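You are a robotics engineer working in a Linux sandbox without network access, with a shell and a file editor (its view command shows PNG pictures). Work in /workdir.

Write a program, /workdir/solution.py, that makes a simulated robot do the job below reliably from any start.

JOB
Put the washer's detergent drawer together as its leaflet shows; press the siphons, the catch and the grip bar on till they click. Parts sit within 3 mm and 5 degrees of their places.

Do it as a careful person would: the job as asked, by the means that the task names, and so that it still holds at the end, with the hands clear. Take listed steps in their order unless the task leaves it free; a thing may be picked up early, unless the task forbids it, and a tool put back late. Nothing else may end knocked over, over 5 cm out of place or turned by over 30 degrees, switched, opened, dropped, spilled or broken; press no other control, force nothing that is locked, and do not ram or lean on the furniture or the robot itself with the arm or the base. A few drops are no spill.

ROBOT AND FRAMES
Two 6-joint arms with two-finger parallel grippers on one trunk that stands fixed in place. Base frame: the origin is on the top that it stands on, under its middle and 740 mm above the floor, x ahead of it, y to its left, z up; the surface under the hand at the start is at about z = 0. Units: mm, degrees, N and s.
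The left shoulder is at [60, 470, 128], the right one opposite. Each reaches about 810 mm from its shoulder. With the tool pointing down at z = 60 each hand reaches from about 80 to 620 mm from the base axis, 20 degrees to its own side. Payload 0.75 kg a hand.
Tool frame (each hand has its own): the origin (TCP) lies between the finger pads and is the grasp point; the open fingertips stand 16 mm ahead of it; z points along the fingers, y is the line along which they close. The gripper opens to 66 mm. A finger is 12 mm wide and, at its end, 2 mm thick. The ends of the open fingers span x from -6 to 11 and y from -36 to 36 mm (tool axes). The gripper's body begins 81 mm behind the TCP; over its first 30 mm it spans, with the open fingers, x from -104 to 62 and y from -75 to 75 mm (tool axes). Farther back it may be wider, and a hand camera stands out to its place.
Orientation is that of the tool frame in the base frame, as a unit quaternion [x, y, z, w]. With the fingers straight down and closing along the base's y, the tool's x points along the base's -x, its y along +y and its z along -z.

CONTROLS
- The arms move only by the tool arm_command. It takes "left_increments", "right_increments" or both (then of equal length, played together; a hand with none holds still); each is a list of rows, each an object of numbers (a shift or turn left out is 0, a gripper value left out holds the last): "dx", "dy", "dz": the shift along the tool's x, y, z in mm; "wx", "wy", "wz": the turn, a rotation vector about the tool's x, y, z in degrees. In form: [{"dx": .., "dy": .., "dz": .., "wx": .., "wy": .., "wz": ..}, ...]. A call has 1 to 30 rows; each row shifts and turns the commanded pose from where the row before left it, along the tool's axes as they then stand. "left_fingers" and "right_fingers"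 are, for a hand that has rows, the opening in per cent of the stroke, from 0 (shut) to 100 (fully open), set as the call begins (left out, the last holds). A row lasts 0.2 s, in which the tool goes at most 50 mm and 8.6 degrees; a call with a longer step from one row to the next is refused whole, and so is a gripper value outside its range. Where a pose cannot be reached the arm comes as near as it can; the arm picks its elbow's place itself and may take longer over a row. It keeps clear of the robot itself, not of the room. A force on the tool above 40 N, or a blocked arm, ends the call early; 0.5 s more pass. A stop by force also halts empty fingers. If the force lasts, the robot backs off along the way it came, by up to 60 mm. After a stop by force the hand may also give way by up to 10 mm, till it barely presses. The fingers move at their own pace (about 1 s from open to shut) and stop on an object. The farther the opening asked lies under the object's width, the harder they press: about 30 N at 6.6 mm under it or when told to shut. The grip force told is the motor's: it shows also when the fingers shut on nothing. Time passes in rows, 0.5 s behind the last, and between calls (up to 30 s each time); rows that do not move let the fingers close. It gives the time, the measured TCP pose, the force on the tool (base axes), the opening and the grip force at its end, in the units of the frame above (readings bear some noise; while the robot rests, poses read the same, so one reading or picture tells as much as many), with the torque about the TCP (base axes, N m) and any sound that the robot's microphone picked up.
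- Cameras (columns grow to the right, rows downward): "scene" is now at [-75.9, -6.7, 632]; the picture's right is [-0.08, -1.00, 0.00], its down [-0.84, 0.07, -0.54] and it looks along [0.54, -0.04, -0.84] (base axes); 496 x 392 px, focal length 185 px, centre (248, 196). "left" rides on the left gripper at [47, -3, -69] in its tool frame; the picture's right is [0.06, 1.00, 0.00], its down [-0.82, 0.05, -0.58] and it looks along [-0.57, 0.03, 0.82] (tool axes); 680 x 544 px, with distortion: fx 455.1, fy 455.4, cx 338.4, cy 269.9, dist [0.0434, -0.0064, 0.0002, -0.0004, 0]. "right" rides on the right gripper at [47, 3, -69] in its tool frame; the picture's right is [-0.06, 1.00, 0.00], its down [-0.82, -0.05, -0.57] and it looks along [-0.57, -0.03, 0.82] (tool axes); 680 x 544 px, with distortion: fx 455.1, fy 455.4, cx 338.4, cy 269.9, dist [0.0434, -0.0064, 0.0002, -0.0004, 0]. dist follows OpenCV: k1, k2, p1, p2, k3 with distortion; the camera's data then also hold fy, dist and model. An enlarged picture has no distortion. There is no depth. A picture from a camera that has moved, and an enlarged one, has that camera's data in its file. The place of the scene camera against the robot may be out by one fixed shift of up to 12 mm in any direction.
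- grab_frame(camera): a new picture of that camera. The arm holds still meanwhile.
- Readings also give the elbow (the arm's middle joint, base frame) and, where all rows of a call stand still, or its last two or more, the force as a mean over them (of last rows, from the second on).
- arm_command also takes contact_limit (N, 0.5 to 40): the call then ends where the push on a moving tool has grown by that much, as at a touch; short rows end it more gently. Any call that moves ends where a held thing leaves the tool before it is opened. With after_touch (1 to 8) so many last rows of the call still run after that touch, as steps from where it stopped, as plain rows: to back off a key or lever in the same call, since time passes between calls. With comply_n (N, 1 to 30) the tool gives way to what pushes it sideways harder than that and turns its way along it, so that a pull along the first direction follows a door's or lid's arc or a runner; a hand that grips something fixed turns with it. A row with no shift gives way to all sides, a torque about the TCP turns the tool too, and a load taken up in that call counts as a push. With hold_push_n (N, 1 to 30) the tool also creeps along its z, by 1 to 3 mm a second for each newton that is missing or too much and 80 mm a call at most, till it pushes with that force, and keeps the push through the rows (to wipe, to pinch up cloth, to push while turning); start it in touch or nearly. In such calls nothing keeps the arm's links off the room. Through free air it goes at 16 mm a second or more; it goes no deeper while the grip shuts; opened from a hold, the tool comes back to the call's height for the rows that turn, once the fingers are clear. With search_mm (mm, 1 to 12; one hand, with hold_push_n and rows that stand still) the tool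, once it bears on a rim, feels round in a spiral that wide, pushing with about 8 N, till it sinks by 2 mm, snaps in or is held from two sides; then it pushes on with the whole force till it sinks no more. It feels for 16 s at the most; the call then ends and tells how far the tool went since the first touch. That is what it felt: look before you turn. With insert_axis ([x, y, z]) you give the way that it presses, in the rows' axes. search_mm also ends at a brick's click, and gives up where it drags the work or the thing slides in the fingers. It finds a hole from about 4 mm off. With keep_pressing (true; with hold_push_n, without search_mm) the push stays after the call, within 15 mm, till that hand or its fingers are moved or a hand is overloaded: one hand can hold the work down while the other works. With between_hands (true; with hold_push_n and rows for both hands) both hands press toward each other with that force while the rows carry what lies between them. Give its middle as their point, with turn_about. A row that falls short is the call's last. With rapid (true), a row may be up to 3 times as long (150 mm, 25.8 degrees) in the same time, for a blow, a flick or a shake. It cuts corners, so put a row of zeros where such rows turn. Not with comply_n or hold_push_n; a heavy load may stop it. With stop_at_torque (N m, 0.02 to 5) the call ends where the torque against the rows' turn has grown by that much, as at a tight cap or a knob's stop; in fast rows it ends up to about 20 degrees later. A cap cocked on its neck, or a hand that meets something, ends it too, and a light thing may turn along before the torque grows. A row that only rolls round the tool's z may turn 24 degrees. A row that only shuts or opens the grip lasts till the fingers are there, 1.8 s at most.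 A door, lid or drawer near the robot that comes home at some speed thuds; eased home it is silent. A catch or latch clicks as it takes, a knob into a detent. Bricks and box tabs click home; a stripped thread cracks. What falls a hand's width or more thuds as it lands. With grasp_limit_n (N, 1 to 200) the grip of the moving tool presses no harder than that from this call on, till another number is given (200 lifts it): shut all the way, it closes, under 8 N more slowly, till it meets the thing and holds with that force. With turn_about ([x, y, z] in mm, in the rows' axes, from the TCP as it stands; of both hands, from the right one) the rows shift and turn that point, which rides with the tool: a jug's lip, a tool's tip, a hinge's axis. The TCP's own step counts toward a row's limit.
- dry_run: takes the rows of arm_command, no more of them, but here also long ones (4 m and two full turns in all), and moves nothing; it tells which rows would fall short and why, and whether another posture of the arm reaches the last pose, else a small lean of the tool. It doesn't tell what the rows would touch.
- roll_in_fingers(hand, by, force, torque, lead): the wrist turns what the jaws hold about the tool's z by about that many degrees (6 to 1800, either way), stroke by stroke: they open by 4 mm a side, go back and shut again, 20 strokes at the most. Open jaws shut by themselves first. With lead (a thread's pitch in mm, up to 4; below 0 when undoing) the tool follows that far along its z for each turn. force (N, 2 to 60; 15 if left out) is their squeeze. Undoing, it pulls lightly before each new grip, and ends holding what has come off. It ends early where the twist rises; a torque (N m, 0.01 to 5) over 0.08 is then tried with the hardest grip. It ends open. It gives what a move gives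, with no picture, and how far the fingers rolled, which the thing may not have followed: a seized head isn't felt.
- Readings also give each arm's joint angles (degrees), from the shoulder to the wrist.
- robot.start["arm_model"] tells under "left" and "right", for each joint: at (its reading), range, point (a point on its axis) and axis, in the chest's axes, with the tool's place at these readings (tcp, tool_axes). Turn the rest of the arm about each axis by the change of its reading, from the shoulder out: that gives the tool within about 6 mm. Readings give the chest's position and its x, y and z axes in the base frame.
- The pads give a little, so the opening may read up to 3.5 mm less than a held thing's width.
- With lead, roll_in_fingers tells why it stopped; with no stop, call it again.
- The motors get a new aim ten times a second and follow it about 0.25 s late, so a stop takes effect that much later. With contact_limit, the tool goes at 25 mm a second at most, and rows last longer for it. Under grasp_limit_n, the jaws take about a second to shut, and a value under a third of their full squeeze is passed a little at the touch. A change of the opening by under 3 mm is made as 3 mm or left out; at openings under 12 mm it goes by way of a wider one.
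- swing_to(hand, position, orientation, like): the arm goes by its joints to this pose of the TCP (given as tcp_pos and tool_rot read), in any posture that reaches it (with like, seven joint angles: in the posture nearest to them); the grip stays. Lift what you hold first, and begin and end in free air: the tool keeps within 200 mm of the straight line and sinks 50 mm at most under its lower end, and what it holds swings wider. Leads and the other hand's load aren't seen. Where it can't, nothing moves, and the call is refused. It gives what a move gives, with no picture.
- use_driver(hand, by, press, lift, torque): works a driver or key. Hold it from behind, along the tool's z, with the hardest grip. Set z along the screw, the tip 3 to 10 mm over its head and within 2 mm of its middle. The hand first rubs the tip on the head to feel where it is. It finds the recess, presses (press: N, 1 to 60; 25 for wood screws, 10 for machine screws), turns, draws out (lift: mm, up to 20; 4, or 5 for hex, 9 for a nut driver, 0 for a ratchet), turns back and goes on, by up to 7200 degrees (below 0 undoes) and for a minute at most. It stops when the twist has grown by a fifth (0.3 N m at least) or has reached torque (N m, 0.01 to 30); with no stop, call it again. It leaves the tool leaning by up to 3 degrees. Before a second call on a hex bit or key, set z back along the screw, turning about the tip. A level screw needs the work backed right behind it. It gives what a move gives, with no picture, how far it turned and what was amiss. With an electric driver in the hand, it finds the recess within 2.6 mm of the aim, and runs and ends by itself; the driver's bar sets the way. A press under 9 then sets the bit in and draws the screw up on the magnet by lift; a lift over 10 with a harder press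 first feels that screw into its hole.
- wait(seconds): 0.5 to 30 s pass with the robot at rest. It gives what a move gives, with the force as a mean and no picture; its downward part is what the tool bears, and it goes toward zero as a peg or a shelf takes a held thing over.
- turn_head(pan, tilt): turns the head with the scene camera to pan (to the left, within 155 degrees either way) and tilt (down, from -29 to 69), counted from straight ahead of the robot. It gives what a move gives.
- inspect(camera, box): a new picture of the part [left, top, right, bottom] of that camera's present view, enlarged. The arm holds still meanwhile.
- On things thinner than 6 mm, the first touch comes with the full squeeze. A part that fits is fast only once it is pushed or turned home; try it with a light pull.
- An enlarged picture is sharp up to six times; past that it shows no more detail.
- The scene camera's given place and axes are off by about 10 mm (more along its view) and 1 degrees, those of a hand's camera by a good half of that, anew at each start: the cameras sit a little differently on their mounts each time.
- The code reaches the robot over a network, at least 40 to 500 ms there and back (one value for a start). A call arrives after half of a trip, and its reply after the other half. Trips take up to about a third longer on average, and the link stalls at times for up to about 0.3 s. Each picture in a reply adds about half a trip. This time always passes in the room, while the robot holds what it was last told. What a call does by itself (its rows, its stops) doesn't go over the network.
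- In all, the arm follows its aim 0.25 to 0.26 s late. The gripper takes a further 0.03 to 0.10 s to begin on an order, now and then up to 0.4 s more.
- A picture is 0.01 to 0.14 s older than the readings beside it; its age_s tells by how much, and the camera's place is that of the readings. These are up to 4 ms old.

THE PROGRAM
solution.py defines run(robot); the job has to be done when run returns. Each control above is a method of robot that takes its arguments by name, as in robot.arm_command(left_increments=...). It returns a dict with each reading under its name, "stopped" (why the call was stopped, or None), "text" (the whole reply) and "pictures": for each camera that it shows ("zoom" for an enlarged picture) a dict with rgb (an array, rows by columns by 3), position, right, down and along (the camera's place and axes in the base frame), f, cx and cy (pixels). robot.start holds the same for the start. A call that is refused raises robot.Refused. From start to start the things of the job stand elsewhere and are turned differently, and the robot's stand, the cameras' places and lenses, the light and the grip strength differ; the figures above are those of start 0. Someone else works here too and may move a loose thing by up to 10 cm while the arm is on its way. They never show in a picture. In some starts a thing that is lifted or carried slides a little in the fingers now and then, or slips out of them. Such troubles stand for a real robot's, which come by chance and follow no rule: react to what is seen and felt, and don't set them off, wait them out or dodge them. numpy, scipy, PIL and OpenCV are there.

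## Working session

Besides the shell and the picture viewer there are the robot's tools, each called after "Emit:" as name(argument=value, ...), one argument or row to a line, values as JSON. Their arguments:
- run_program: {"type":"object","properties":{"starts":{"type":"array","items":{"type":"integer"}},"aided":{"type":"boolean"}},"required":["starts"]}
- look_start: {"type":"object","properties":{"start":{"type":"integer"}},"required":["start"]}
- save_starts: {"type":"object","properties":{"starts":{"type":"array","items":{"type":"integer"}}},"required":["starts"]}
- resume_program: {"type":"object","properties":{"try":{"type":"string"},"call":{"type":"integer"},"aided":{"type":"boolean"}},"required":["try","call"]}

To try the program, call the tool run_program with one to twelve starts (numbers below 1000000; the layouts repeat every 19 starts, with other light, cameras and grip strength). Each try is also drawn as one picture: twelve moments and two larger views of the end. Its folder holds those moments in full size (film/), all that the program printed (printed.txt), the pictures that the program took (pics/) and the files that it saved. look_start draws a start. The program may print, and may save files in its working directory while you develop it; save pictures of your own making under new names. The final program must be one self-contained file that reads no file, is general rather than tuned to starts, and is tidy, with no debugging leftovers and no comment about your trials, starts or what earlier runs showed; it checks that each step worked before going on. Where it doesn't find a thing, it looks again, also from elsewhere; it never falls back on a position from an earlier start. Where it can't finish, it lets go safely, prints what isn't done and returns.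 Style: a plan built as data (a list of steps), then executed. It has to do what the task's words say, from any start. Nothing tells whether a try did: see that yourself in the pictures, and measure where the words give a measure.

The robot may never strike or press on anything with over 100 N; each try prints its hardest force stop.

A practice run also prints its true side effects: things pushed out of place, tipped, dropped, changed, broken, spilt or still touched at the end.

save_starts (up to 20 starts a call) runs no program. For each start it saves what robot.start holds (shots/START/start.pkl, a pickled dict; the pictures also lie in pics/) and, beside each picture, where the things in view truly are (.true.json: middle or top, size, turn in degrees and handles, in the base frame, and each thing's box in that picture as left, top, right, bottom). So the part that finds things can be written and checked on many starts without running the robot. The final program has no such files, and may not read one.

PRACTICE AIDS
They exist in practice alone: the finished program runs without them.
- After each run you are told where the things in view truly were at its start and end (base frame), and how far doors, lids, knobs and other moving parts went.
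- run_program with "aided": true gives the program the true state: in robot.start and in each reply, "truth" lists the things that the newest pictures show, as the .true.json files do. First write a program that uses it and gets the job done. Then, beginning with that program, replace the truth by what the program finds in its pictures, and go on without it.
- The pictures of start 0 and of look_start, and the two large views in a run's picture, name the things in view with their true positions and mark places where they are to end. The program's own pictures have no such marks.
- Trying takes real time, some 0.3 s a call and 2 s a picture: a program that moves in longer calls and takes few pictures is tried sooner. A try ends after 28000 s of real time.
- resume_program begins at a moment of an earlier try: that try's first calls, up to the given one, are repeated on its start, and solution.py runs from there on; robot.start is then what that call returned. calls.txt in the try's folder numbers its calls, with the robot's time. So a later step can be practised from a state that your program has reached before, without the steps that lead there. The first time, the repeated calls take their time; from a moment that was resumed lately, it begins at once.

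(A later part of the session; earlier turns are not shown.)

Emit:
run_program(
  starts=[57,58,59,60,61,62,63,64,65,66,67,68],
)

```text
start 57: the program ran to its end; ended at 1139 s after 521 calls; force stops 0; side effects: none; picture: runs/036_start57/film.png
truly, at the start (base frame, mm): long divider middle [251.0, 0.0, 33.0], turned -90.0 degrees; short divider middle [259.0, 310.0, 40.0], turned -90.0 degrees; liquid flap middle [319.0, 310.0, 40.0], turned -90.0 degrees; softener cup middle [343.0, -392.0, 39.0], turned -58.0 degrees; bleach cup middle [400.0, -258.0, 39.0], turned -94.0 degrees; front panel middle [449.0, 239.0, 46.0], turned -90.0 degrees; softener siphon middle [427.0, -345.0, 22.0], turned -104.0 degrees; bleach siphon middle [529.0, -379.0, 22.0], turned 24.0 degrees; release catch middle [233.0, -298.0, 18.0], turned 58.0 degrees; grip bar middle [419.0, 287.0, 17.0], turned -104.0 degrees; drawer body middle [389.0, 3.0, 37.0], turned -90.0 degrees; detergent drawer board middle [379.0, 10.0, 12.0], turned -90.0 degrees; detergent drawer leaflet middle [649.0, 10.0, 133.0], turned -90.0 degrees
truly, at the end (base frame, mm): long divider middle [392.0, -2.0, 39.0], turned -90.0 degrees; softener cup middle [424.0, 66.0, 45.0], turned 90.0 degrees; bleach cup middle [423.0, -15.0, 45.0], turned 90.0 degrees; front panel middle [390.0, 139.0, 48.0], turned -90.0 degrees; softener siphon middle [424.0, 66.0, 50.0], turned -71.0 degrees; release catch middle [425.0, -87.0, 60.0], turned 90.0 degrees; grip bar middle [390.0, 142.0, 85.0], turned -90.0 degrees; new impeller middle [239.0, -770.0, 13.0], turned -90.0 degrees

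start 58: the program ran to its end; ended at 1247 s after 580 calls; force stops 0; side effects: none; picture: runs/036_start58/film.png
truly, at the start (base frame, mm): long divider middle [251.0, 0.0, 33.0], turned -90.0 degrees; short divider middle [259.0, 310.0, 40.0], turned -90.0 degrees; liquid flap middle [319.0, 310.0, 40.0], turned -90.0 degrees; softener cup middle [555.0, -363.0, 38.0], turned -173.0 degrees; bleach cup middle [384.0, -230.0, 39.0], turned -90.0 degrees; front panel middle [411.0, 398.0, 46.0], turned 93.0 degrees; bleach siphon middle [461.0, -405.0, 16.0], turned -38.0 degrees; release catch middle [323.0, -272.0, 18.0], turned 178.0 degrees; grip bar middle [555.0, 291.0, 15.0], turned -104.0 degrees; drawer body middle [389.0, 4.0, 37.0], turned -90.0 degrees; detergent drawer board middle [379.0, 10.0, 12.0], turned -90.0 degrees; detergent drawer leaflet middle [649.0, 10.0, 133.0], turned -90.0 degrees
truly, at the end (base frame, mm): long divider middle [393.0, -4.0, 39.0], turned -90.0 degrees; short divider middle [362.0, -49.0, 46.0], turned 0.0 degrees; liquid flap middle [362.0, 41.0, 46.0], turned 0.0 degrees; softener cup middle [425.0, 64.0, 45.0], turned -90.0 degrees; bleach cup middle [426.0, -16.0, 45.0], turned -90.0 degrees; front panel middle [391.0, 137.0, 48.0], turned -90.0 degrees; softener siphon middle [425.0, 64.0, 50.0], turned -108.0 degrees; grip bar middle [391.0, 141.0, 85.0], turned -91.0 degrees; new impeller middle [239.0, -770.0, 13.0], turned -90.0 degrees

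start 59: the program ran to its end; ended at 1487 s after 662 calls; force stops 0; side effects: none; picture: runs/036_start59/film.png
truly, at the start (base frame, mm): long divider middle [251.0, 0.0, 33.0], turned -90.0 degrees; short divider middle [259.0, 310.0, 40.0], turned -90.0 degrees; liquid flap middle [319.0, 310.0, 40.0], turned -90.0 degrees; softener cup middle [357.0, -397.0, 39.0], turned 151.0 degrees; bleach cup middle [384.0, -230.0, 39.0], turned -90.0 degrees; front panel middle [432.0, 262.0, 46.0], turned -72.0 degrees; softener siphon middle [479.0, -253.0, 22.0], turned -71.0 degrees; bleach siphon middle [505.0, -376.0, 22.0], turned -70.0 degrees; release catch middle [175.0, -49.0, 9.0], turned -143.0 degrees; grip bar middle [494.0, 388.0, 17.0], turned 158.0 degrees; drawer body middle [389.0, 3.0, 37.0], turned -90.0 degrees; detergent drawer board middle [379.0, 10.0, 12.0], turned -90.0 degrees; detergent drawer leaflet middle [649.0, 10.0, 133.0], turned -90.0 degrees
truly, at the end (base frame, mm): long divider middle [397.0, -2.0, 39.0], turned -89.0 degrees; liquid flap middle [364.0, 42.0, 46.0], turned 1.0 degrees; softener cup middle [426.0, 68.0, 45.0], turned 91.0 degrees; bleach cup middle [430.0, -13.0, 45.0], turned -89.0 degrees; front panel middle [391.0, 140.0, 48.0], turned -88.0 degrees; softener siphon middle [426.0, 68.0, 50.0], turned -146.0 degrees; bleach siphon middle [430.0, -13.0, 50.0], turned -123.0 degrees; release catch middle [432.0, -86.0, 60.0], turned 92.0 degrees; grip bar middle [391.0, 143.0, 85.0], turned -89.0 degrees; new impeller middle [239.0, -770.0, 13.0], turned -90.0 degrees

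start 60: the program ran to its end; ended at 1216 s after 567 calls; force stops 0; side effects: none; picture: runs/036_start60/film.png
truly, at the start (base frame, mm): long divider middle [251.0, -50.0, 33.0], turned -90.0 degrees; short divider middle [259.0, 260.0, 40.0], turned -90.0 degrees; liquid flap middle [319.0, 260.0, 40.0], turned -90.0 degrees; softener cup middle [507.0, -341.0, 39.0], turned 90.0 degrees; bleach cup middle [390.0, -324.0, 39.0], turned 177.0 degrees; front panel middle [422.0, 219.0, 46.0], turned 160.0 degrees; softener siphon middle [400.0, -466.0, 16.0], turned -101.0 degrees; bleach siphon middle [353.0, -420.0, 22.0], turned 27.0 degrees; release catch middle [210.0, 36.0, 18.0], turned 35.0 degrees; grip bar middle [389.0, 355.0, 17.0], turned -161.0 degrees; drawer body middle [389.0, -46.0, 37.0], turned -90.0 degrees; detergent drawer board middle [379.0, -40.0, 12.0], turned -90.0 degrees; detergent drawer leaflet middle [649.0, -40.0, 133.0], turned -90.0 degrees
truly, at the end (base frame, mm): long divider middle [392.0, -50.0, 39.0], turned -90.0 degrees; short divider middle [361.0, -95.0, 46.0], turned -180.0 degrees; liquid flap middle [361.0, -5.0, 46.0], turned -179.0 degrees; softener cup middle [424.0, 17.0, 45.0], turned 90.0 degrees; bleach cup middle [425.0, -63.0, 45.0], turned -90.0 degrees; front panel middle [390.0, 91.0, 48.0], turned -90.0 degrees; softener siphon middle [424.0, 17.0, 50.0], turned -116.0 degrees; bleach siphon middle [425.0, -63.0, 50.0], turned -108.0 degrees; release catch middle [425.0, -135.0, 60.0], turned 90.0 degrees; grip bar middle [390.0, 95.0, 85.0], turned -89.0 degrees

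start 61: the program ran to its end; ended at 1462 s after 611 calls; force stops 0; side effects: none; picture: runs/036_start61/film.png
truly, at the start (base frame, mm): long divider middle [251.0, 0.0, 33.0], turned -90.0 degrees; short divider middle [259.0, 310.0, 40.0], turned -90.0 degrees; liquid flap middle [319.0, 310.0, 40.0], turned -90.0 degrees; softener cup middle [559.0, -272.0, 37.0], turned -114.0 degrees; bleach cup middle [383.0, -258.0, 39.0], turned 91.0 degrees; front panel middle [518.0, 249.0, 46.0], turned 1.0 degrees; softener siphon middle [345.0, -418.0, 13.0], turned -142.0 degrees; bleach siphon middle [598.0, -374.0, 13.0], turned 153.0 degrees; release catch middle [180.0, -120.0, 13.0], turned -114.0 degrees; grip bar middle [408.0, 299.0, 17.0], turned 21.0 degrees; drawer body middle [389.0, 4.0, 37.0], turned -90.0 degrees; detergent drawer board middle [379.0, 10.0, 12.0], turned -90.0 degrees; detergent drawer leaflet middle [649.0, 10.0, 133.0], turned -90.0 degrees
truly, at the end (base frame, mm): long divider middle [398.0, -7.0, 39.0], turned -88.0 degrees; liquid flap middle [365.0, 37.0, 46.0], turned 2.0 degrees; softener cup middle [429.0, 62.0, 45.0], turned -88.0 degrees; bleach cup middle [431.0, -17.0, 45.0], turned -87.0 degrees; front panel middle [392.0, 135.0, 48.0], turned -88.0 degrees; softener siphon middle [429.0, 62.0, 50.0], turned -141.0 degrees; grip bar middle [392.0, 138.0, 85.0], turned 92.0 degrees; new impeller middle [239.0, -770.0, 13.0], turned -90.0 degrees
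Setback: the long divider doesn't go down to its seat.
Setback: the drawer body isn't where it was.

start 62: the program ran to its end; ended at 1329 s after 615 calls; force stops 0; side effects: none; picture: runs/036_start62/film.png
truly, at the start (base frame, mm): long divider middle [251.0, 0.0, 33.0], turned -90.0 degrees; short divider middle [259.0, 310.0, 40.0], turned -90.0 degrees; liquid flap middle [319.0, 310.0, 40.0], turned -90.0 degrees; softener cup middle [477.0, -269.0, 39.0], turned 30.0 degrees; bleach cup middle [353.0, -414.0, 36.0], turned -2.0 degrees; front panel middle [457.0, 415.0, 46.0], turned -137.0 degrees; softener siphon middle [534.0, -365.0, 22.0], turned 101.0 degrees; bleach siphon middle [352.0, -310.0, 22.0], turned -109.0 degrees; release catch middle [303.0, -282.0, 18.0], turned 32.0 degrees; grip bar middle [532.0, 289.0, 17.0], turned 155.0 degrees; drawer body middle [389.0, 3.0, 37.0], turned -90.0 degrees; detergent drawer board middle [379.0, 10.0, 12.0], turned -90.0 degrees; detergent drawer leaflet middle [649.0, 10.0, 133.0], turned -90.0 degrees
truly, at the end (base frame, mm): long divider middle [390.0, -2.0, 39.0], turned -89.0 degrees; softener cup middle [423.0, 66.0, 45.0], turned 91.0 degrees; bleach cup middle [423.0, -15.0, 45.0], turned 91.0 degrees; front panel middle [387.0, 139.0, 48.0], turned -89.0 degrees; softener siphon middle [423.0, 66.0, 50.0], turned 144.0 degrees; grip bar middle [387.0, 142.0, 85.0], turned -90.0 degrees; new impeller middle [239.0, -770.0, 13.0], turned -90.0 degrees

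start 63: the program ran to its end; ended at 1305 s after 551 calls; force stops 0; side effects: none; picture: runs/036_start63/film.png
truly, at the start (base frame, mm): long divider middle [251.0, 0.0, 33.0], turned -90.0 degrees; short divider middle [259.0, 310.0, 40.0], turned -90.0 degrees; liquid flap middle [319.0, 310.0, 40.0], turned -90.0 degrees; softener cup middle [517.0, -398.0, 39.0], turned -12.0 degrees; bleach cup middle [347.0, -252.0, 39.0], turned 175.0 degrees; front panel middle [490.0, 330.0, 46.0], turned 80.0 degrees; softener siphon middle [437.0, -376.0, 22.0], turned 171.0 degrees; bleach siphon middle [538.0, -239.0, 22.0], turned 162.0 degrees; release catch middle [187.0, -115.0, 9.0], turned 35.0 degrees; grip bar middle [403.0, 395.0, 17.0], turned 66.0 degrees; drawer body middle [389.0, 3.0, 37.0], turned -90.0 degrees; detergent drawer board middle [379.0, 10.0, 12.0], turned -90.0 degrees; detergent drawer leaflet middle [649.0, 10.0, 133.0], turned -90.0 degrees
truly, at the end (base frame, mm): long divider middle [391.0, -3.0, 39.0], turned -90.0 degrees; softener cup middle [423.0, 65.0, 45.0], turned -90.0 degrees; bleach cup middle [423.0, -14.0, 45.0], turned 90.0 degrees; front panel middle [389.0, 139.0, 48.0], turned -90.0 degrees; softener siphon middle [423.0, 65.0, 50.0], turned -99.0 degrees; grip bar middle [389.0, 143.0, 85.0], turned 89.0 degrees; new impeller middle [239.0, -770.0, 13.0], turned -90.0 degrees

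start 64: the program ran to its end; ended at 1521 s after 565 calls; force stops 0; side effects: none; picture: runs/036_start64/film.png
truly, at the start (base frame, mm): long divider middle [201.0, 0.0, 33.0], turned -90.0 degrees; short divider middle [209.0, 310.0, 40.0], turned -90.0 degrees; liquid flap middle [269.0, 310.0, 40.0], turned -90.0 degrees; softener cup middle [424.0, -230.0, 39.0], turned -90.0 degrees; bleach cup middle [342.0, -271.0, 39.0], turned -163.0 degrees; front panel middle [306.0, 406.0, 46.0], turned 107.0 degrees; softener siphon middle [324.0, -416.0, 16.0], turned -66.0 degrees; bleach siphon middle [457.0, -381.0, 22.0], turned -30.0 degrees; release catch middle [166.0, -5.0, 18.0], turned 119.0 degrees; grip bar middle [353.0, 331.0, 17.0], turned -61.0 degrees; drawer body middle [339.0, 3.0, 37.0], turned -90.0 degrees; detergent drawer board middle [329.0, 10.0, 12.0], turned -90.0 degrees; detergent drawer leaflet middle [602.0, 37.0, 133.0], turned -90.0 degrees
truly, at the end (base frame, mm): long divider middle [340.0, -3.0, 39.0], turned -90.0 degrees; softener cup middle [373.0, 65.0, 45.0], turned -90.0 degrees; bleach cup middle [374.0, -14.0, 45.0], turned -90.0 degrees; front panel middle [339.0, 139.0, 48.0], turned -90.0 degrees; softener siphon middle [373.0, 65.0, 50.0], turned -100.0 degrees; grip bar middle [339.0, 142.0, 85.0], turned -90.0 degrees; new impeller middle [189.0, -770.0, 13.0], turned -90.0 degrees

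start 65: the program ran to its end; ended at 1233 s after 570 calls; force stops 0; side effects: none; picture: runs/036_start65/film.png
truly, at the start (base frame, mm): long divider middle [201.0, 0.0, 33.0], turned -90.0 degrees; short divider middle [209.0, 310.0, 40.0], turned -90.0 degrees; liquid flap middle [269.0, 310.0, 40.0], turned -90.0 degrees; softener cup middle [424.0, -230.0, 39.0], turned -90.0 degrees; bleach cup middle [298.0, -271.0, 39.0], turned 79.0 degrees; front panel middle [486.0, 294.0, 46.0], turned 86.0 degrees; softener siphon middle [376.0, -360.0, 22.0], turned -146.0 degrees; bleach siphon middle [311.0, -412.0, 16.0], turned -108.0 degrees; release catch middle [121.0, -36.0, 9.0], turned -38.0 degrees; grip bar middle [343.0, 315.0, 17.0], turned 36.0 degrees; drawer body middle [339.0, 3.0, 37.0], turned -90.0 degrees; detergent drawer board middle [329.0, 10.0, 12.0], turned -90.0 degrees; detergent drawer leaflet middle [599.0, 10.0, 133.0], turned -90.0 degrees
truly, at the end (base frame, mm): long divider middle [343.0, -2.0, 39.0], turned -90.0 degrees; softener cup middle [376.0, 65.0, 45.0], turned -90.0 degrees; bleach cup middle [375.0, -15.0, 45.0], turned 90.0 degrees; front panel middle [341.0, 139.0, 48.0], turned -90.0 degrees; softener siphon middle [376.0, 65.0, 50.0], turned -56.0 degrees; bleach siphon middle [375.0, -15.0, 50.0], turned -102.0 degrees; release catch middle [376.0, -87.0, 60.0], turned 90.0 degrees; grip bar middle [341.0, 142.0, 85.0], turned 90.0 degrees; new impeller middle [189.0, -770.0, 13.0], turned -90.0 degrees

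start 66: the program ran to its end; ended at 1269 s after 563 calls; force stops 0; side effects: none; picture: runs/036_start66/film.png
truly, at the start (base frame, mm): long divider middle [251.0, 0.0, 33.0], turned -90.0 degrees; short divider middle [259.0, 310.0, 40.0], turned -90.0 degrees; liquid flap middle [319.0, 310.0, 40.0], turned -90.0 degrees; softener cup middle [531.0, -259.0, 39.0], turned 162.0 degrees; bleach cup middle [370.0, -218.0, 39.0], turned 89.0 degrees; front panel middle [386.0, 352.0, 46.0], turned 163.0 degrees; softener siphon middle [385.0, -279.0, 22.0], turned -101.0 degrees; bleach siphon middle [446.0, -373.0, 22.0], turned 175.0 degrees; release catch middle [215.0, -187.0, 17.0], turned 51.0 degrees; grip bar middle [484.0, 390.0, 17.0], turned 35.0 degrees; drawer body middle [389.0, 3.0, 37.0], turned -90.0 degrees; detergent drawer board middle [379.0, 10.0, 12.0], turned -90.0 degrees; detergent drawer leaflet middle [649.0, 10.0, 133.0], turned -90.0 degrees
truly, at the end (base frame, mm): long divider middle [391.0, 0.0, 39.0], turned -90.0 degrees; short divider middle [360.0, -45.0, 46.0], turned 0.0 degrees; liquid flap middle [361.0, 45.0, 46.0], turned -1.0 degrees; softener cup middle [423.0, 68.0, 45.0], turned 90.0 degrees; bleach cup middle [425.0, -12.0, 45.0], turned 90.0 degrees; front panel middle [390.0, 141.0, 48.0], turned -90.0 degrees; softener siphon middle [423.0, 68.0, 50.0], turned -150.0 degrees; bleach siphon middle [425.0, -12.0, 50.0], turned -148.0 degrees; release catch middle [423.0, -85.0, 60.0], turned 90.0 degrees; grip bar middle [390.0, 145.0, 85.0], turned 90.0 degrees
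Setback: the bleach cup isn't where it was.

start 67: the program ran to its end; ended at 1430 s after 640 calls; force stops 0; side effects: none; picture: runs/036_start67/film.png
truly, at the start (base frame, mm): long divider middle [251.0, 0.0, 33.0], turned -90.0 degrees; short divider middle [259.0, 310.0, 40.0], turned -90.0 degrees; liquid flap middle [319.0, 310.0, 40.0], turned -90.0 degrees; softener cup middle [559.0, -280.0, 37.0], turned 33.0 degrees; bleach cup middle [364.0, -397.0, 39.0], turned -54.0 degrees; front panel middle [461.0, 403.0, 46.0], turned -161.0 degrees; softener siphon middle [382.0, -258.0, 22.0], turned -32.0 degrees; bleach siphon middle [448.0, -415.0, 15.0], turned -103.0 degrees; release catch middle [193.0, 64.0, 9.0], turned -137.0 degrees; grip bar middle [371.0, 339.0, 17.0], turned -156.0 degrees; drawer body middle [389.0, 3.0, 37.0], turned -90.0 degrees; detergent drawer board middle [379.0, 10.0, 12.0], turned -90.0 degrees; detergent drawer leaflet middle [649.0, 10.0, 133.0], turned -90.0 degrees
truly, at the end (base frame, mm): long divider middle [391.0, -1.0, 39.0], turned -90.0 degrees; softener cup middle [422.0, 67.0, 45.0], turned 90.0 degrees; bleach cup middle [423.0, -13.0, 45.0], turned 90.0 degrees; front panel middle [389.0, 141.0, 48.0], turned -90.0 degrees; softener siphon middle [422.0, 67.0, 50.0], turned -150.0 degrees; release catch middle [425.0, -85.0, 60.0], turned 90.0 degrees; grip bar middle [389.0, 144.0, 85.0], turned -90.0 degrees; new impeller middle [239.0, -770.0, 13.0], turned -90.0 degrees
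Setback: the long divider has slipped out of the fingers.
Setback: the grip bar isn't where it was.

start 68: the program ran to its end; ended at 1306 s after 520 calls; force stops 0; side effects: none; picture: runs/036_start68/film.png
truly, at the start (base frame, mm): long divider middle [251.0, 0.0, 33.0], turned -90.0 degrees; short divider middle [259.0, 310.0, 40.0], turned -90.0 degrees; liquid flap middle [319.0, 310.0, 40.0], turned -90.0 degrees; softener cup middle [471.0, -243.0, 39.0], turned 20.0 degrees; bleach cup middle [384.0, -230.0, 39.0], turned -90.0 degrees; front panel middle [449.0, 239.0, 46.0], turned -90.0 degrees; softener siphon middle [533.0, -314.0, 22.0], turned -179.0 degrees; bleach siphon middle [490.0, -379.0, 22.0], turned -111.0 degrees; release catch middle [310.0, -326.0, 18.0], turned -2.0 degrees; drawer body middle [389.0, 3.0, 37.0], turned -90.0 degrees; detergent drawer board middle [379.0, 10.0, 12.0], turned -90.0 degrees; detergent drawer leaflet middle [649.0, 10.0, 133.0], turned -90.0 degrees
truly, at the end (base frame, mm): long divider middle [392.0, -1.0, 39.0], turned -90.0 degrees; short divider middle [361.0, -47.0, 46.0], turned 0.0 degrees; softener cup middle [425.0, 67.0, 45.0], turned 90.0 degrees; bleach cup middle [425.0, -13.0, 45.0], turned 90.0 degrees; front panel middle [389.0, 140.0, 48.0], turned -90.0 degrees; softener siphon middle [425.0, 67.0, 50.0], turned -87.0 degrees; bleach siphon middle [425.0, -13.0, 50.0], turned -174.0 degrees; release catch middle [425.0, -86.0, 60.0], turned 90.0 degrees; grip bar middle [389.0, 144.0, 85.0], turned 90.0 degrees
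```

```bash
cd /workdir && python3 dev/sm.py 036
```

```text
== 036_start57 [519 1130s] CH
  survey           s s s s s s s s
  long divider     @43 L.79 L.89 P(l,30/30) p.84 G-1.1 62 52 45 41 39 1 C.84[0.3 0.3]
  liquid flap      @84 L.76 L.73 P(l,20/20) p.82 G-0.8 64 53 46 45 39 w 4 -2 C.82[0.9 0.4]
  short divider    @132 L.82 L.77 P(l,40/40) p.73 G-1.1 64 48 42 34 10 0 C.76[0.8 0.9]
  softener cup     @180 L.86 L.84 P(r,40/40) p.86 G-0.8 64 51 42 27~25 10 5 4 0 C.83[0.4 0.1]
  bleach cup       @232 L.86 L.88 P(r,30/30) p.53 G-0.8 58 w 54 44 19 12 10 6 2 -0 C.79[1.2 0.1]
  softener siphon  @285 L.75 L.79 P(r,40/40) p.86 G-1.4 48 33 25 +9 +16 <snap> +22 C.84[0.1 0.4]
  bleach siphon    @329 L.72 L.74 P(r,51/30) p.74 G-1.4 46 37 29 25 +9 +16 <snap> +22 C.77[0.1 0.2]
  release catch    @374 L.84 L.85 P(r,51/40) p.77 G-1.2 26~29 w 14 w 8 +9 <snap> +16 +22 C.75[0.6 0.1]
  front panel      @420 L.73 L.86 P(l,10/10) p.87 G-0.8 67 56 49 46 0 C.87[0.7 0.2]
  grip bar         @463 L.79 L.74 P(l,1/0) p.76 G-0.9 27 11 8 8 8 8 1 <snap> +9 C.81[0.2 0.4]
== 036_start58 [578 1238s] CH
  survey           s s s s s s s s
  long divider     @43 L.77 L.76 P(l,30/30) p.84 G-1.0 63 50 45 39 2 3 -0 C.86[0.3 0.3]
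  liquid flap      @88 L.73 L.68 P(l,20/20) p.86 G-0.8 64 52 46 42 38 w 5 -0 C.75[1.2 0.2]
  short divider    @136 L.80 L.84 P(l,40/40) p.86 G-1.0 63 52 44 40 5 -1 C.74[2.0 0.1]
  softener cup     @184 L.87 L.90 P(r,50/50) f.00 p.85 G-0.8 w 62 52 46 41 21 11 6 0 C.85[1.1 0.1]
  bleach cup       @239 L.85 L.87 P(r,30/30) p.78 G-0.8 64 52 44 18 10 8 -0 C.77[0.1 0.2]
  softener siphon  @285 L.56 L.84 L.86 P(r,40/40) p.85 G-1.5 42 36 29 29 22 +9 +16 <snap> +22 C.82[0.2 0.2]
  bleach siphon    @337 L.80 L.79 P(r*,21/10) p.84 G-1.5 L.87 L.80 P(r,40/40) p.82 G-1.5 45 32 28 23 +9 +16 <snap> +22 C.85[0.1 0.2]
  release catch    @410 L.83 L.82 P(r,39/50) p.81 G-1.2 28 15 10 6 +9 <snap> +16 +22 C.74[0.6 0.6]
  front panel      @462 L.73 L.78 P(l,0/0) p.90 G-0.8 70 53 51 50 50 50 49 RETRY 64 55 52 50 50 48 45 1 C.91[0.3 0.2]
  grip bar         @533 L.79 L.67 P(l,21/30) p.85 G-0.8 28 13 7 5 +9 <snap> +16 +22 C.83[0.2 0.9]
== 036_start59 [660 1477s] CH
  survey           s s s s s s s s
  long divider     @43 L.71 L.75 P(r,30/30) p.82 G-1.2 66 50 45 41 2 -0 C.82[0.6 0.6]
  liquid flap      @83 L.76 L.77 P(l,10/10) p.90 G-0.9 61 48 49 50 51 53 50 48 RETRY 62 55 48 46 42 38 5 -0 C.79[0.6 0.5]
  short divider    @158 L.80 L.84 P(l,40/40) p.87 G-0.9 59~63 50 48 43 43 38 8 -0 C.85[0.6 0.3]
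  softener cup     @212 L.87 L.87 P(r,40/40) p.84 G-0.9 60 53 48 48 49 50 46 43 25 14 7 0 C.79[1.2 0.1]
  bleach cup       @279 L.87 L.88 P(r,30/30) p.81 G-0.9 64 52 45 18 13 8 2 -0 C.72[1.2 0.2]
  softener siphon  @329 L.81 L.82 P(r*,0/0) p.87 G-1.7 L.66 L.71 P(l,40/40) p.79 G-1.7 46 33 29 25 +9 +16 <snap> +22 C.77[0.1 0.1]
  bleach siphon    @402 L.85 L.83 P(r,52/30) p.80 G-1.7 45 32 28 24 +9 <snap> +16 +22 C.78[0.2 0.2]
  release catch    @448 L.78 L.82 P(r*,10/10) p.84 G-1.2 w L.67 L.60 L.55 L.65 P(r,40/40) p.74 G-1.2 w 29 w 17 w 12~15 w 10~13 w 8~12 w 10 w 7 +9 +16 +22 <snap> +27 C.75[0.7 0.2]
  front panel      @538 L.76 L.76 P(l,10/10) p.86 G-1.1 66 55 54 51 47 3 0 C.83[0.3 0.3]
  grip bar         @590 s s s s s s s s s s s L.73 L.68 P(l,12/10) p.87 G-1.0 30 13 7 3 +9 <snap> +16 +22 C.78[0.3 0.9]
== 036_start60 [565 1207s] CH
  survey           s s s s s s s s
  long divider     @42 L.70 L.75 P(r,20/20) p.81 G-1.2 56 52 47 43 39 3 -0 C.78[0.8 0.4]
  liquid flap      @85 L.73 L.66 P(l,30/30) p.83 G-0.9 55 55 49 45 41 4 -0 C.75[0.9 0.2]
  short divider    @131 L.79 L.82 P(l,60/60) p.67 G-0.9 54~58 54 48 47 49 44 43 41 37 9 -0 C.74[0.7 0.2]
  softener cup     @192 L.82 L.85 P(r,30/30) p.88 G-0.9 62 51 48 47 46 44 21 13 9 0 C.85[0.5 0.2]
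  bleach cup       @246 L.85 L.86 P(r,20/20) p.90 G-0.9 63 52 46 40 18 13 10 4 3 1 C.75[0.9 0.3]
  softener siphon  @302 L.81 L.81 P(r*,30/0) p.90 G-1.5 L.85 L.83 P(r,41/40) p.84 G-1.5 44 34 28 23 +9 +16 <snap> +22 C.83[0.1 0.6]
  bleach siphon    @374 L.85 L.85 P(r,52/30) p.72 G-1.5 46 34 27 +9 <snap> +16 +22 C.87[0.1 0.3]
  release catch    @416 L.82 L.77 P(r,38/50) p.81 G-1.2 28 w 17 w 11 w 7 +9 <snap> +16 +22 C.65[0.6 0.2]
  front panel      @464 L.72 L.68 P(l,10/10) p.73 G-1.0 68 57 53 52 51 50 48 47 45 2 -0 C.81[0.3 0.0]
  grip bar         @523 L.65 L.64 L.64 P(l,10/10) p.78 G-0.9 24 10 4 +9 <snap> +16 +22 C.82[0.6 0.5]
== 036_start61 [609 1451s] CH
  survey           s s s s s s s s
  long divider     @43 L.76 L.77 P(l,30/30) p.90 G-1.0 61~63 53 52 49 47 48~43 44~38 38 2~4 5 2~5 3 
     !@98 SETBACK why=the long divider doesn't go down to its seat
       64 53 47 48~45 44~36 43 41 38 1 C.88[0.2 0.3]
  liquid flap      @137 L.75 L.68 P(l,20/20) p.87 G-0.8 64 50 43 40 3 0 C.89[0.7 0.3]
  short divider    @180 L.80 L.82 P(l,40/40) p.71 G-0.8 63 52 46 35 10 -1 C.85[0.4 0.3]
  softener cup     @227 L.88 L.91 P(r,40/50) p.91 G-0.8 
     !@249 SETBACK why=the drawer body isn't where it was
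       
     !@252 v124_body score=0.80 shift=[1.54 -0.81 -2.28]
       62 56 46 41 20 13 9 0 C.84[0.8 0.3]
  bleach cup       @287 L.86 L.87 P(r,30/30) p.46 G-0.8 65 w 52 w 45 42 19 10 9 2 0 C.66[0.8 0.1]
  softener siphon  @342 L.81 L.77 P(r,39/40) p.79 G-1.5 41 35 30 25 +9 <snap> +16 +22 C.69[0.2 0.4]
  bleach siphon    @389 L.72 L.79 P(r,34/50) p.77 G-1.7 47 33 27 +9 <snap> +16 +22 C.82[0.1 0.2]
  release catch    @435 L.82 L.85 P(r*,45/45) p.76 G-1.2 L.85 L.84 P(r,51/40) p.70 G-1.2 28 16 11 w 7 +9 +16 <snap> +22 C.76[0.7 0.4]
  front panel      @510 L.56 L.73 L.78 P(l,10/10) p.65 G-0.8 67 56 52 50 46 3 0 C.92[0.2 0.1]
  grip bar         @560 L.75 L.64 L.66 P(l,11/10) p.89 G-0.8 24 14 8 7 2 <snap> +9 +16 C.83[0.1 0.9]
== 036_start62 [613 1320s] CH
  survey           s s s s s s s s
  long divider     @43 L.73 L.84 P(l,20/20) p.85 G-1.2 60 53 49 45 44 40 4 0 C.83[0.5 0.4]
  liquid flap      @91 L.76 L.66 L.70 P(l,10/10) p.75 G-0.8 w 60~63 50 50 w 52 w 48 w 44 w 35 w 4 w -3 C.62[1.4 0.9]
  short divider    @145 L.80 L.80 P(l,40/40) p.74 G-0.8 60 50 49 47 46 42 42 39 5 -0 C.81[1.2 1.0]
  softener cup     @203 L.87 L.90 P(r,50/50) p.93 G-0.8 57 50 49 48 48 49 50 49 RETRY 55 52 47 44 20 11 9 9~6 0 C.81[0.3 0.1]
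  bleach cup       @281 L.88 L.89 P(r,14/30) p.86 G-0.8 62 55 49 45 19 11 7 4 0 C.75[0.5 0.2]
  softener siphon  @333 L.84 L.84 P(r*,0/0) p.81 G-1.2 L.79 L.82 P(l,41/40) f.00 p.73 G-1.6 48 34 29 25 +9 +16 <snap> +22 C.77[0.1 0.3]
  bleach siphon    @405 L.86 L.82 P(r,42/40) p.84 G-1.6 42 36 31 26 +9 +16 <snap> +22 C.75[0.1 0.1]
  release catch    @451 L.84 L.82 P(r,50/40) p.78 G-1.0 23 w 14 w 8 +9 +16 <snap> +22 C.71[0.6 0.8]
  front panel      @497 L.86 L.80 P(l,10/10) p.82 G-1.0 61 53 52 51 52 52 RETRY 65 57 53 49 47 1 0 C.92[0.6 0.3]
  grip bar         @562 L.74 L.63 L.51 L.63 P(l,40/40) p.69 G-0.9 26 13 8 5 +9 <snap> +16 +22 C.82[0.2 0.9]
== 036_start63 [549 1295s] CH
  survey           s s s s s s s s
  long divider     @47 L.78 L.82 P(l,30/30) p.91 G-1.1 64 52 45 40 2 0 C.83[0.5 0.1]
  liquid flap      @89 L.74 L.67 P(l,20/20) p.88 G-0.9 56 51 44 41 -1 C.85[0.6 0.3]
  short divider    @129 L.78 L.83 P(l,40/40) p.84 G-0.9 52 50 45 39 6 -0 C.86[0.9 0.5]
  softener cup     @177 L.87 L.88 P(r,50/50) p.87 G-0.9 62 49 43 21 16 7 3 0 C.85[0.7 0.3]
  bleach cup       @228 L.87 L.90 P(r,30/30) p.90 G-0.9 61 48 51 49 51 50 50 RETRY 64 53 w 45 20 9 4 0 C.80[0.8 0.0]
  softener siphon  @297 L.76 L.77 P(r,42/40) p.85 G-1.5 47 34 28 23 +9 +16 <snap> +22 C.85[0.1 0.1]
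  bleach siphon    @342 L.71 L.80 P(r,49/50) p.84 G-1.3 46 35 28 24 +9 +16 <snap> +22 C.86[0.0 0.2]
  release catch    @388 L.83 L.78 P(r*,2/0) p.67 G0.1 L.85 L.79 P(r,50/40) p.54 G-1.1 27 17 10 8 +9 <snap> +16 +22 C.68[0.6 0.7]
  front panel      @460 L.67 L.68 P(l,0/0) p.85 G-0.8 64 55 50 47 4~2 0 C.92[0.4 0.1]
  grip bar         @504 L.72 L.72 P(l,11/10) p.81 G-0.9 25 12 7 2 +9 +16 <snap> +22 C.85[0.4 0.8]
== 036_start64 [562 1503s] CH
  survey           s s s s s s s s
  long divider     @43 L.70 L.83 P(l,20/20) p.79 G-1.2 63 52 45~48 40 36 2 1 0 C.79[0.5 0.3]
  liquid flap      @92 L.73 L.63 L.66 P(l,0/0) p.58 G-0.8 w 66 w 49 w 42 w 38 w 4 0(15N) C.69[0.9 0.3]
  short divider    @136 L.84 L.82 P(l,40/40) p.78 G-1.0 61 50 44 39 6 0 C.73[1.1 0.5]
  softener cup     @177 L.69 L.69 P(r,31/30) p.81 G-1.0 66 54 48 43 21 14 8 3 1 C.71[1.0 0.3]
  bleach cup       @231 L.88 L.89 P(r,20/20) p.85 G-1.0 w 64 w 52 w 48 w 43 21 14 8 2 w -0 C.70[1.1 0.1]
  softener siphon  @283 L.76 L.78 P(r*,10/20) p.91 G-1.6 L.76 L.75 P(r,40/40) p.80 G-1.6 43 34 26 +9 +16 <snap> +22 C.85[0.2 0.1]
  bleach siphon    @352 L.82 L.83 P(r,42/40) p.81 G-1.6 w 41 30 26 +9 +16 <snap> +22 C.79[0.1 0.4]
  release catch    @397 L.83 L.82 P(r*,9/10) p.82 G-1.2 L.85 L.82 P(r,49/40) p.75 G-1.2 w 26 w 14 w 10 w 4 +9 +16 <snap> +22 C.68[0.6 0.3]
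  front panel      @471 L.74 L.73 P(l,0/0) p.88 G-0.8 66 58 53 50 50 48 47 0 C.88[0.5 0.1]
  grip bar         @522 L.63 L.67 P(l,2/0) p.87 G-0.8 23 12 5 +9 +16 <snap> +22 C.80[0.4 1.1]
== 036_start65 [568 1224s] CH
  survey           s s s s s s s s
  long divider     @43 L.72 L.87 P(l,20/20) p.82 G-1.0 61~63 52 50 46 43 39 4~0 -0 C.84[0.9 0.6]
  liquid flap      @91 L.77 L.65 L.69 P(l,0/0) p.75 G-0.8 w 66 w 50 44 39 4 0 C.74[0.3 0.3]
  short divider    @135 L.82 L.83 P(l,40/40) p.71 G-1.0 65 52 46 41 4 -0 C.85[1.0 0.4]
  softener cup     @176 L.84 L.88 P(r,30/30) p.84 G-0.9 59 47 42 20 10 6 2 0 C.81[0.9 0.1]
  bleach cup       @229 L.88 L.90 P(r,20/20) p.84 G-0.9 61 49 48 48 w 48 w 49 RETRY w 60 w 53 48 47 43 19 13 9 2 0 C.79[1.0 0.1]
  softener siphon  @305 L.84 L.84 P(r,40/40) p.84 G-1.4 43 34 27 +9 <snap> +16 +22 C.77[0.1 0.2]
  bleach siphon    @347 L.73 L.74 P(r*,10/20) p.88 G-1.4 L.75 L.71 P(r,40/40) p.85 G-1.4 45 34 28 25 +9 <snap> +16 +22 C.72[0.1 0.3]
  release catch    @419 L.84 L.78 P(r,60/30) p.84 G-1.1 26 w 16 w 11 w 7 +9 <snap> +16 +22 C.62[0.6 0.4]
  front panel      @464 L.77 L.83 P(l,10/10) p.76 G-0.8 67 57 53 51 48 45 2 0 C.83[0.5 0.1]
  grip bar         @517 L.73 L.67 P(l,10/10) p.73 G-0.7 25 13 10 9 5 1 +9 <snap> +16 +22 C.78[0.2 1.1]
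== 036_start66 [561 1259s] CH
  survey           s s s s s s s s
  long divider     @43 L.70 L.74 P(r,30/30) p.79 G-1.1 63 52 46 41 2 -0 C.83[0.5 0.5]
  liquid flap      @83 L.74 L.70 P(l,10/10) p.75 G-0.8 65 50 43 40 3 0 C.82[1.0 0.2]
  short divider    @128 L.82 L.82 P(l,40/40) p.76 G-1.1 62 51 42 36 7 0 C.91[1.0 0.1]
  softener cup     @176 L.84 L.89 P(r,50/50) p.90 G-0.8 60 w 49 49 52 54 54 52 50 RETRY 59 56 46 44 19 12 8 1 C.91[0.4 0.0]
  bleach cup       @252 L.85 L.86 P(r,30/30) p.45 
     !@261 SETBACK why=the bleach cup isn't where it was
       L.83 L.84 P(r,30/30) p.87 G-0.8 w 59 46 49 49 56 53 52 RETRY 63 53 44 19 12 11 6 1 C.81[0.6 0.1]
  softener siphon  @329 L.75 L.79 P(r,42/40) p.68 G-1.6 45 34 26 +9 <snap> +16 +22 C.72[0.2 0.3]
  bleach siphon    @370 L.79 L.79 P(r,30/50) p.84 G-1.6 w 48 35 27 26 +9 <snap> +16 +22 C.86[0.1 0.1]
  release catch    @417 L.83 L.80 P(r,40/40) p.80 G-1.3 24 14 11 7 +9 <snap> +16 +22 C.83[0.4 0.5]
  front panel      @465 L.85 L.81 P(l,10/10) p.83 G-1.1 67 58 54 51 49 45 2 0 C.88[0.3 0.1]
  grip bar         @517 L.73 L.67 P(l,11/10) p.89 G-0.8 26 14 9 5 +9 <snap> +16 +22 C.81[0.1 0.9]
== 036_start67 [638 1421s] CH
  survey           s s s s s s s s
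  long divider     @43 L.72 L.83 P(l,30/30) p.81 G-1.0 
     !@56 STOPPED stopped in row 9 (left hand): the held thing left the tool; the commanded pose is now the measured one
       
     !@57 SETBACK why=the long divider has slipped out of the fingers
       L.52 L.51 L.60 L.68 P(r,30/30) p.87 G-1.0 57 52 46 43 38 3 -0 C.80[0.7 0.5]
  liquid flap      @113 L.72 L.64 L.68 P(l,10/10) p.89 G-0.7 58 52 47 45 41 3 0 C.90[1.0 0.2]
  short divider    @161 L.81 L.78 P(l,40/40) p.85 G-1.0 63 50 47 46 45 43 40 4 -0 C.86[1.1 0.6]
  softener cup     @216 L.89 L.90 P(r,45/50) p.88 G-0.7 63 53 48 49 46 48 46 46 42 24 13 8 0 C.84[0.6 0.2]
  bleach cup       @283 L.89 L.88 P(r,30/30) p.64 G-0.7 57 52 50 50 50 47 47 42 19 12 12 8 2 0 C.74[0.6 0.2]
  softener siphon  @351 L.72 L.58 L.79 P(r,33/50) p.74 G-1.6 44 34 28 21 +9 +16 <snap> +22 C.75[0.1 0.7]
  bleach siphon    @403 L.55 L.69 L.78 P(r,59/40) p.66 G-1.2 44 32 28 23 +9 <snap> +16 +22 C.70[0.2 0.2]
  release catch    @456 L.84 L.80 P(l*,40/50) p.78 G-1.2 L.84 L.84 P(r,10/10) p.83 G-1.2 26 17 11 7 +9 <snap> +16 +22 C.74[0.5 0.4]
  front panel      @528 L.85 L.82 P(l,10/10) p.73 G-0.7 68 57 53 52 50 50 49 48 45 1 0 C.83[0.5 0.3]
  grip bar         @586 L.67 L.66 P(l,10/10) p.39 
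     !@596 SETBACK why=the grip bar isn't where it was
       L.77 L.72 P(l,11/10) p.89 G-0.8 24 12 8 4 +9 <snap> +16 +22 C.81[0.1 1.1]
== 036_start68 [518 1295s] CH
  survey           s s s s s s s s
  long divider     @43 L.69 L.76 P(l,30/30) p.92 G-1.1 62 51 46 41 39 2 C.83[0.7 0.3]
  liquid flap      @86 L.74 L.70 P(l,20/20) p.90 G-0.8 63 53 48 46 43 39 2 -1 C.76[1.6 1.0]
  short divider    @135 L.79 L.84 P(l,40/40) p.83 G-0.8 63 49 45 37 6 0 C.82[0.9 0.1]
  softener cup     @183 L.83 L.86 P(r,50/50) p.90 G-0.8 63 52 47 45 40 w 19 8 2 0 C.73[1.1 0.1]
  bleach cup       @238 L.83 L.85 P(r,30/30) p.53 G-0.8 58 52 46 43 17 10 6 2 -0 C.70[1.0 0.1]
  softener siphon  @292 L.80 L.83 P(r,40/40) p.85 G-1.3 48 36 29 23 +9 <snap> +16 +22 C.84[0.1 0.1]
  bleach siphon    @337 L.85 L.79 P(r,40/50) p.87 G-1.6 47 34 28 25 +9 +16 <snap> +22 C.85[0.0 0.2]
  release catch    @384 L.85 L.83 P(r,49/40) p.73 G-1.0 26 16 10 8 +9 <snap> +16 +22 C.66[0.6 0.1]
  front panel      @430 L.77 L.84 P(l,10/10) p.82 G-0.9 66 56 51 45 4 0 C.87[0.6 0.1]
  grip bar         @475 L.73 L.73 P(l,10/10) p.84 G-0.6 23 12 7 3 +9 <snap> +16 +22 C.86[0.1 0.8]
```

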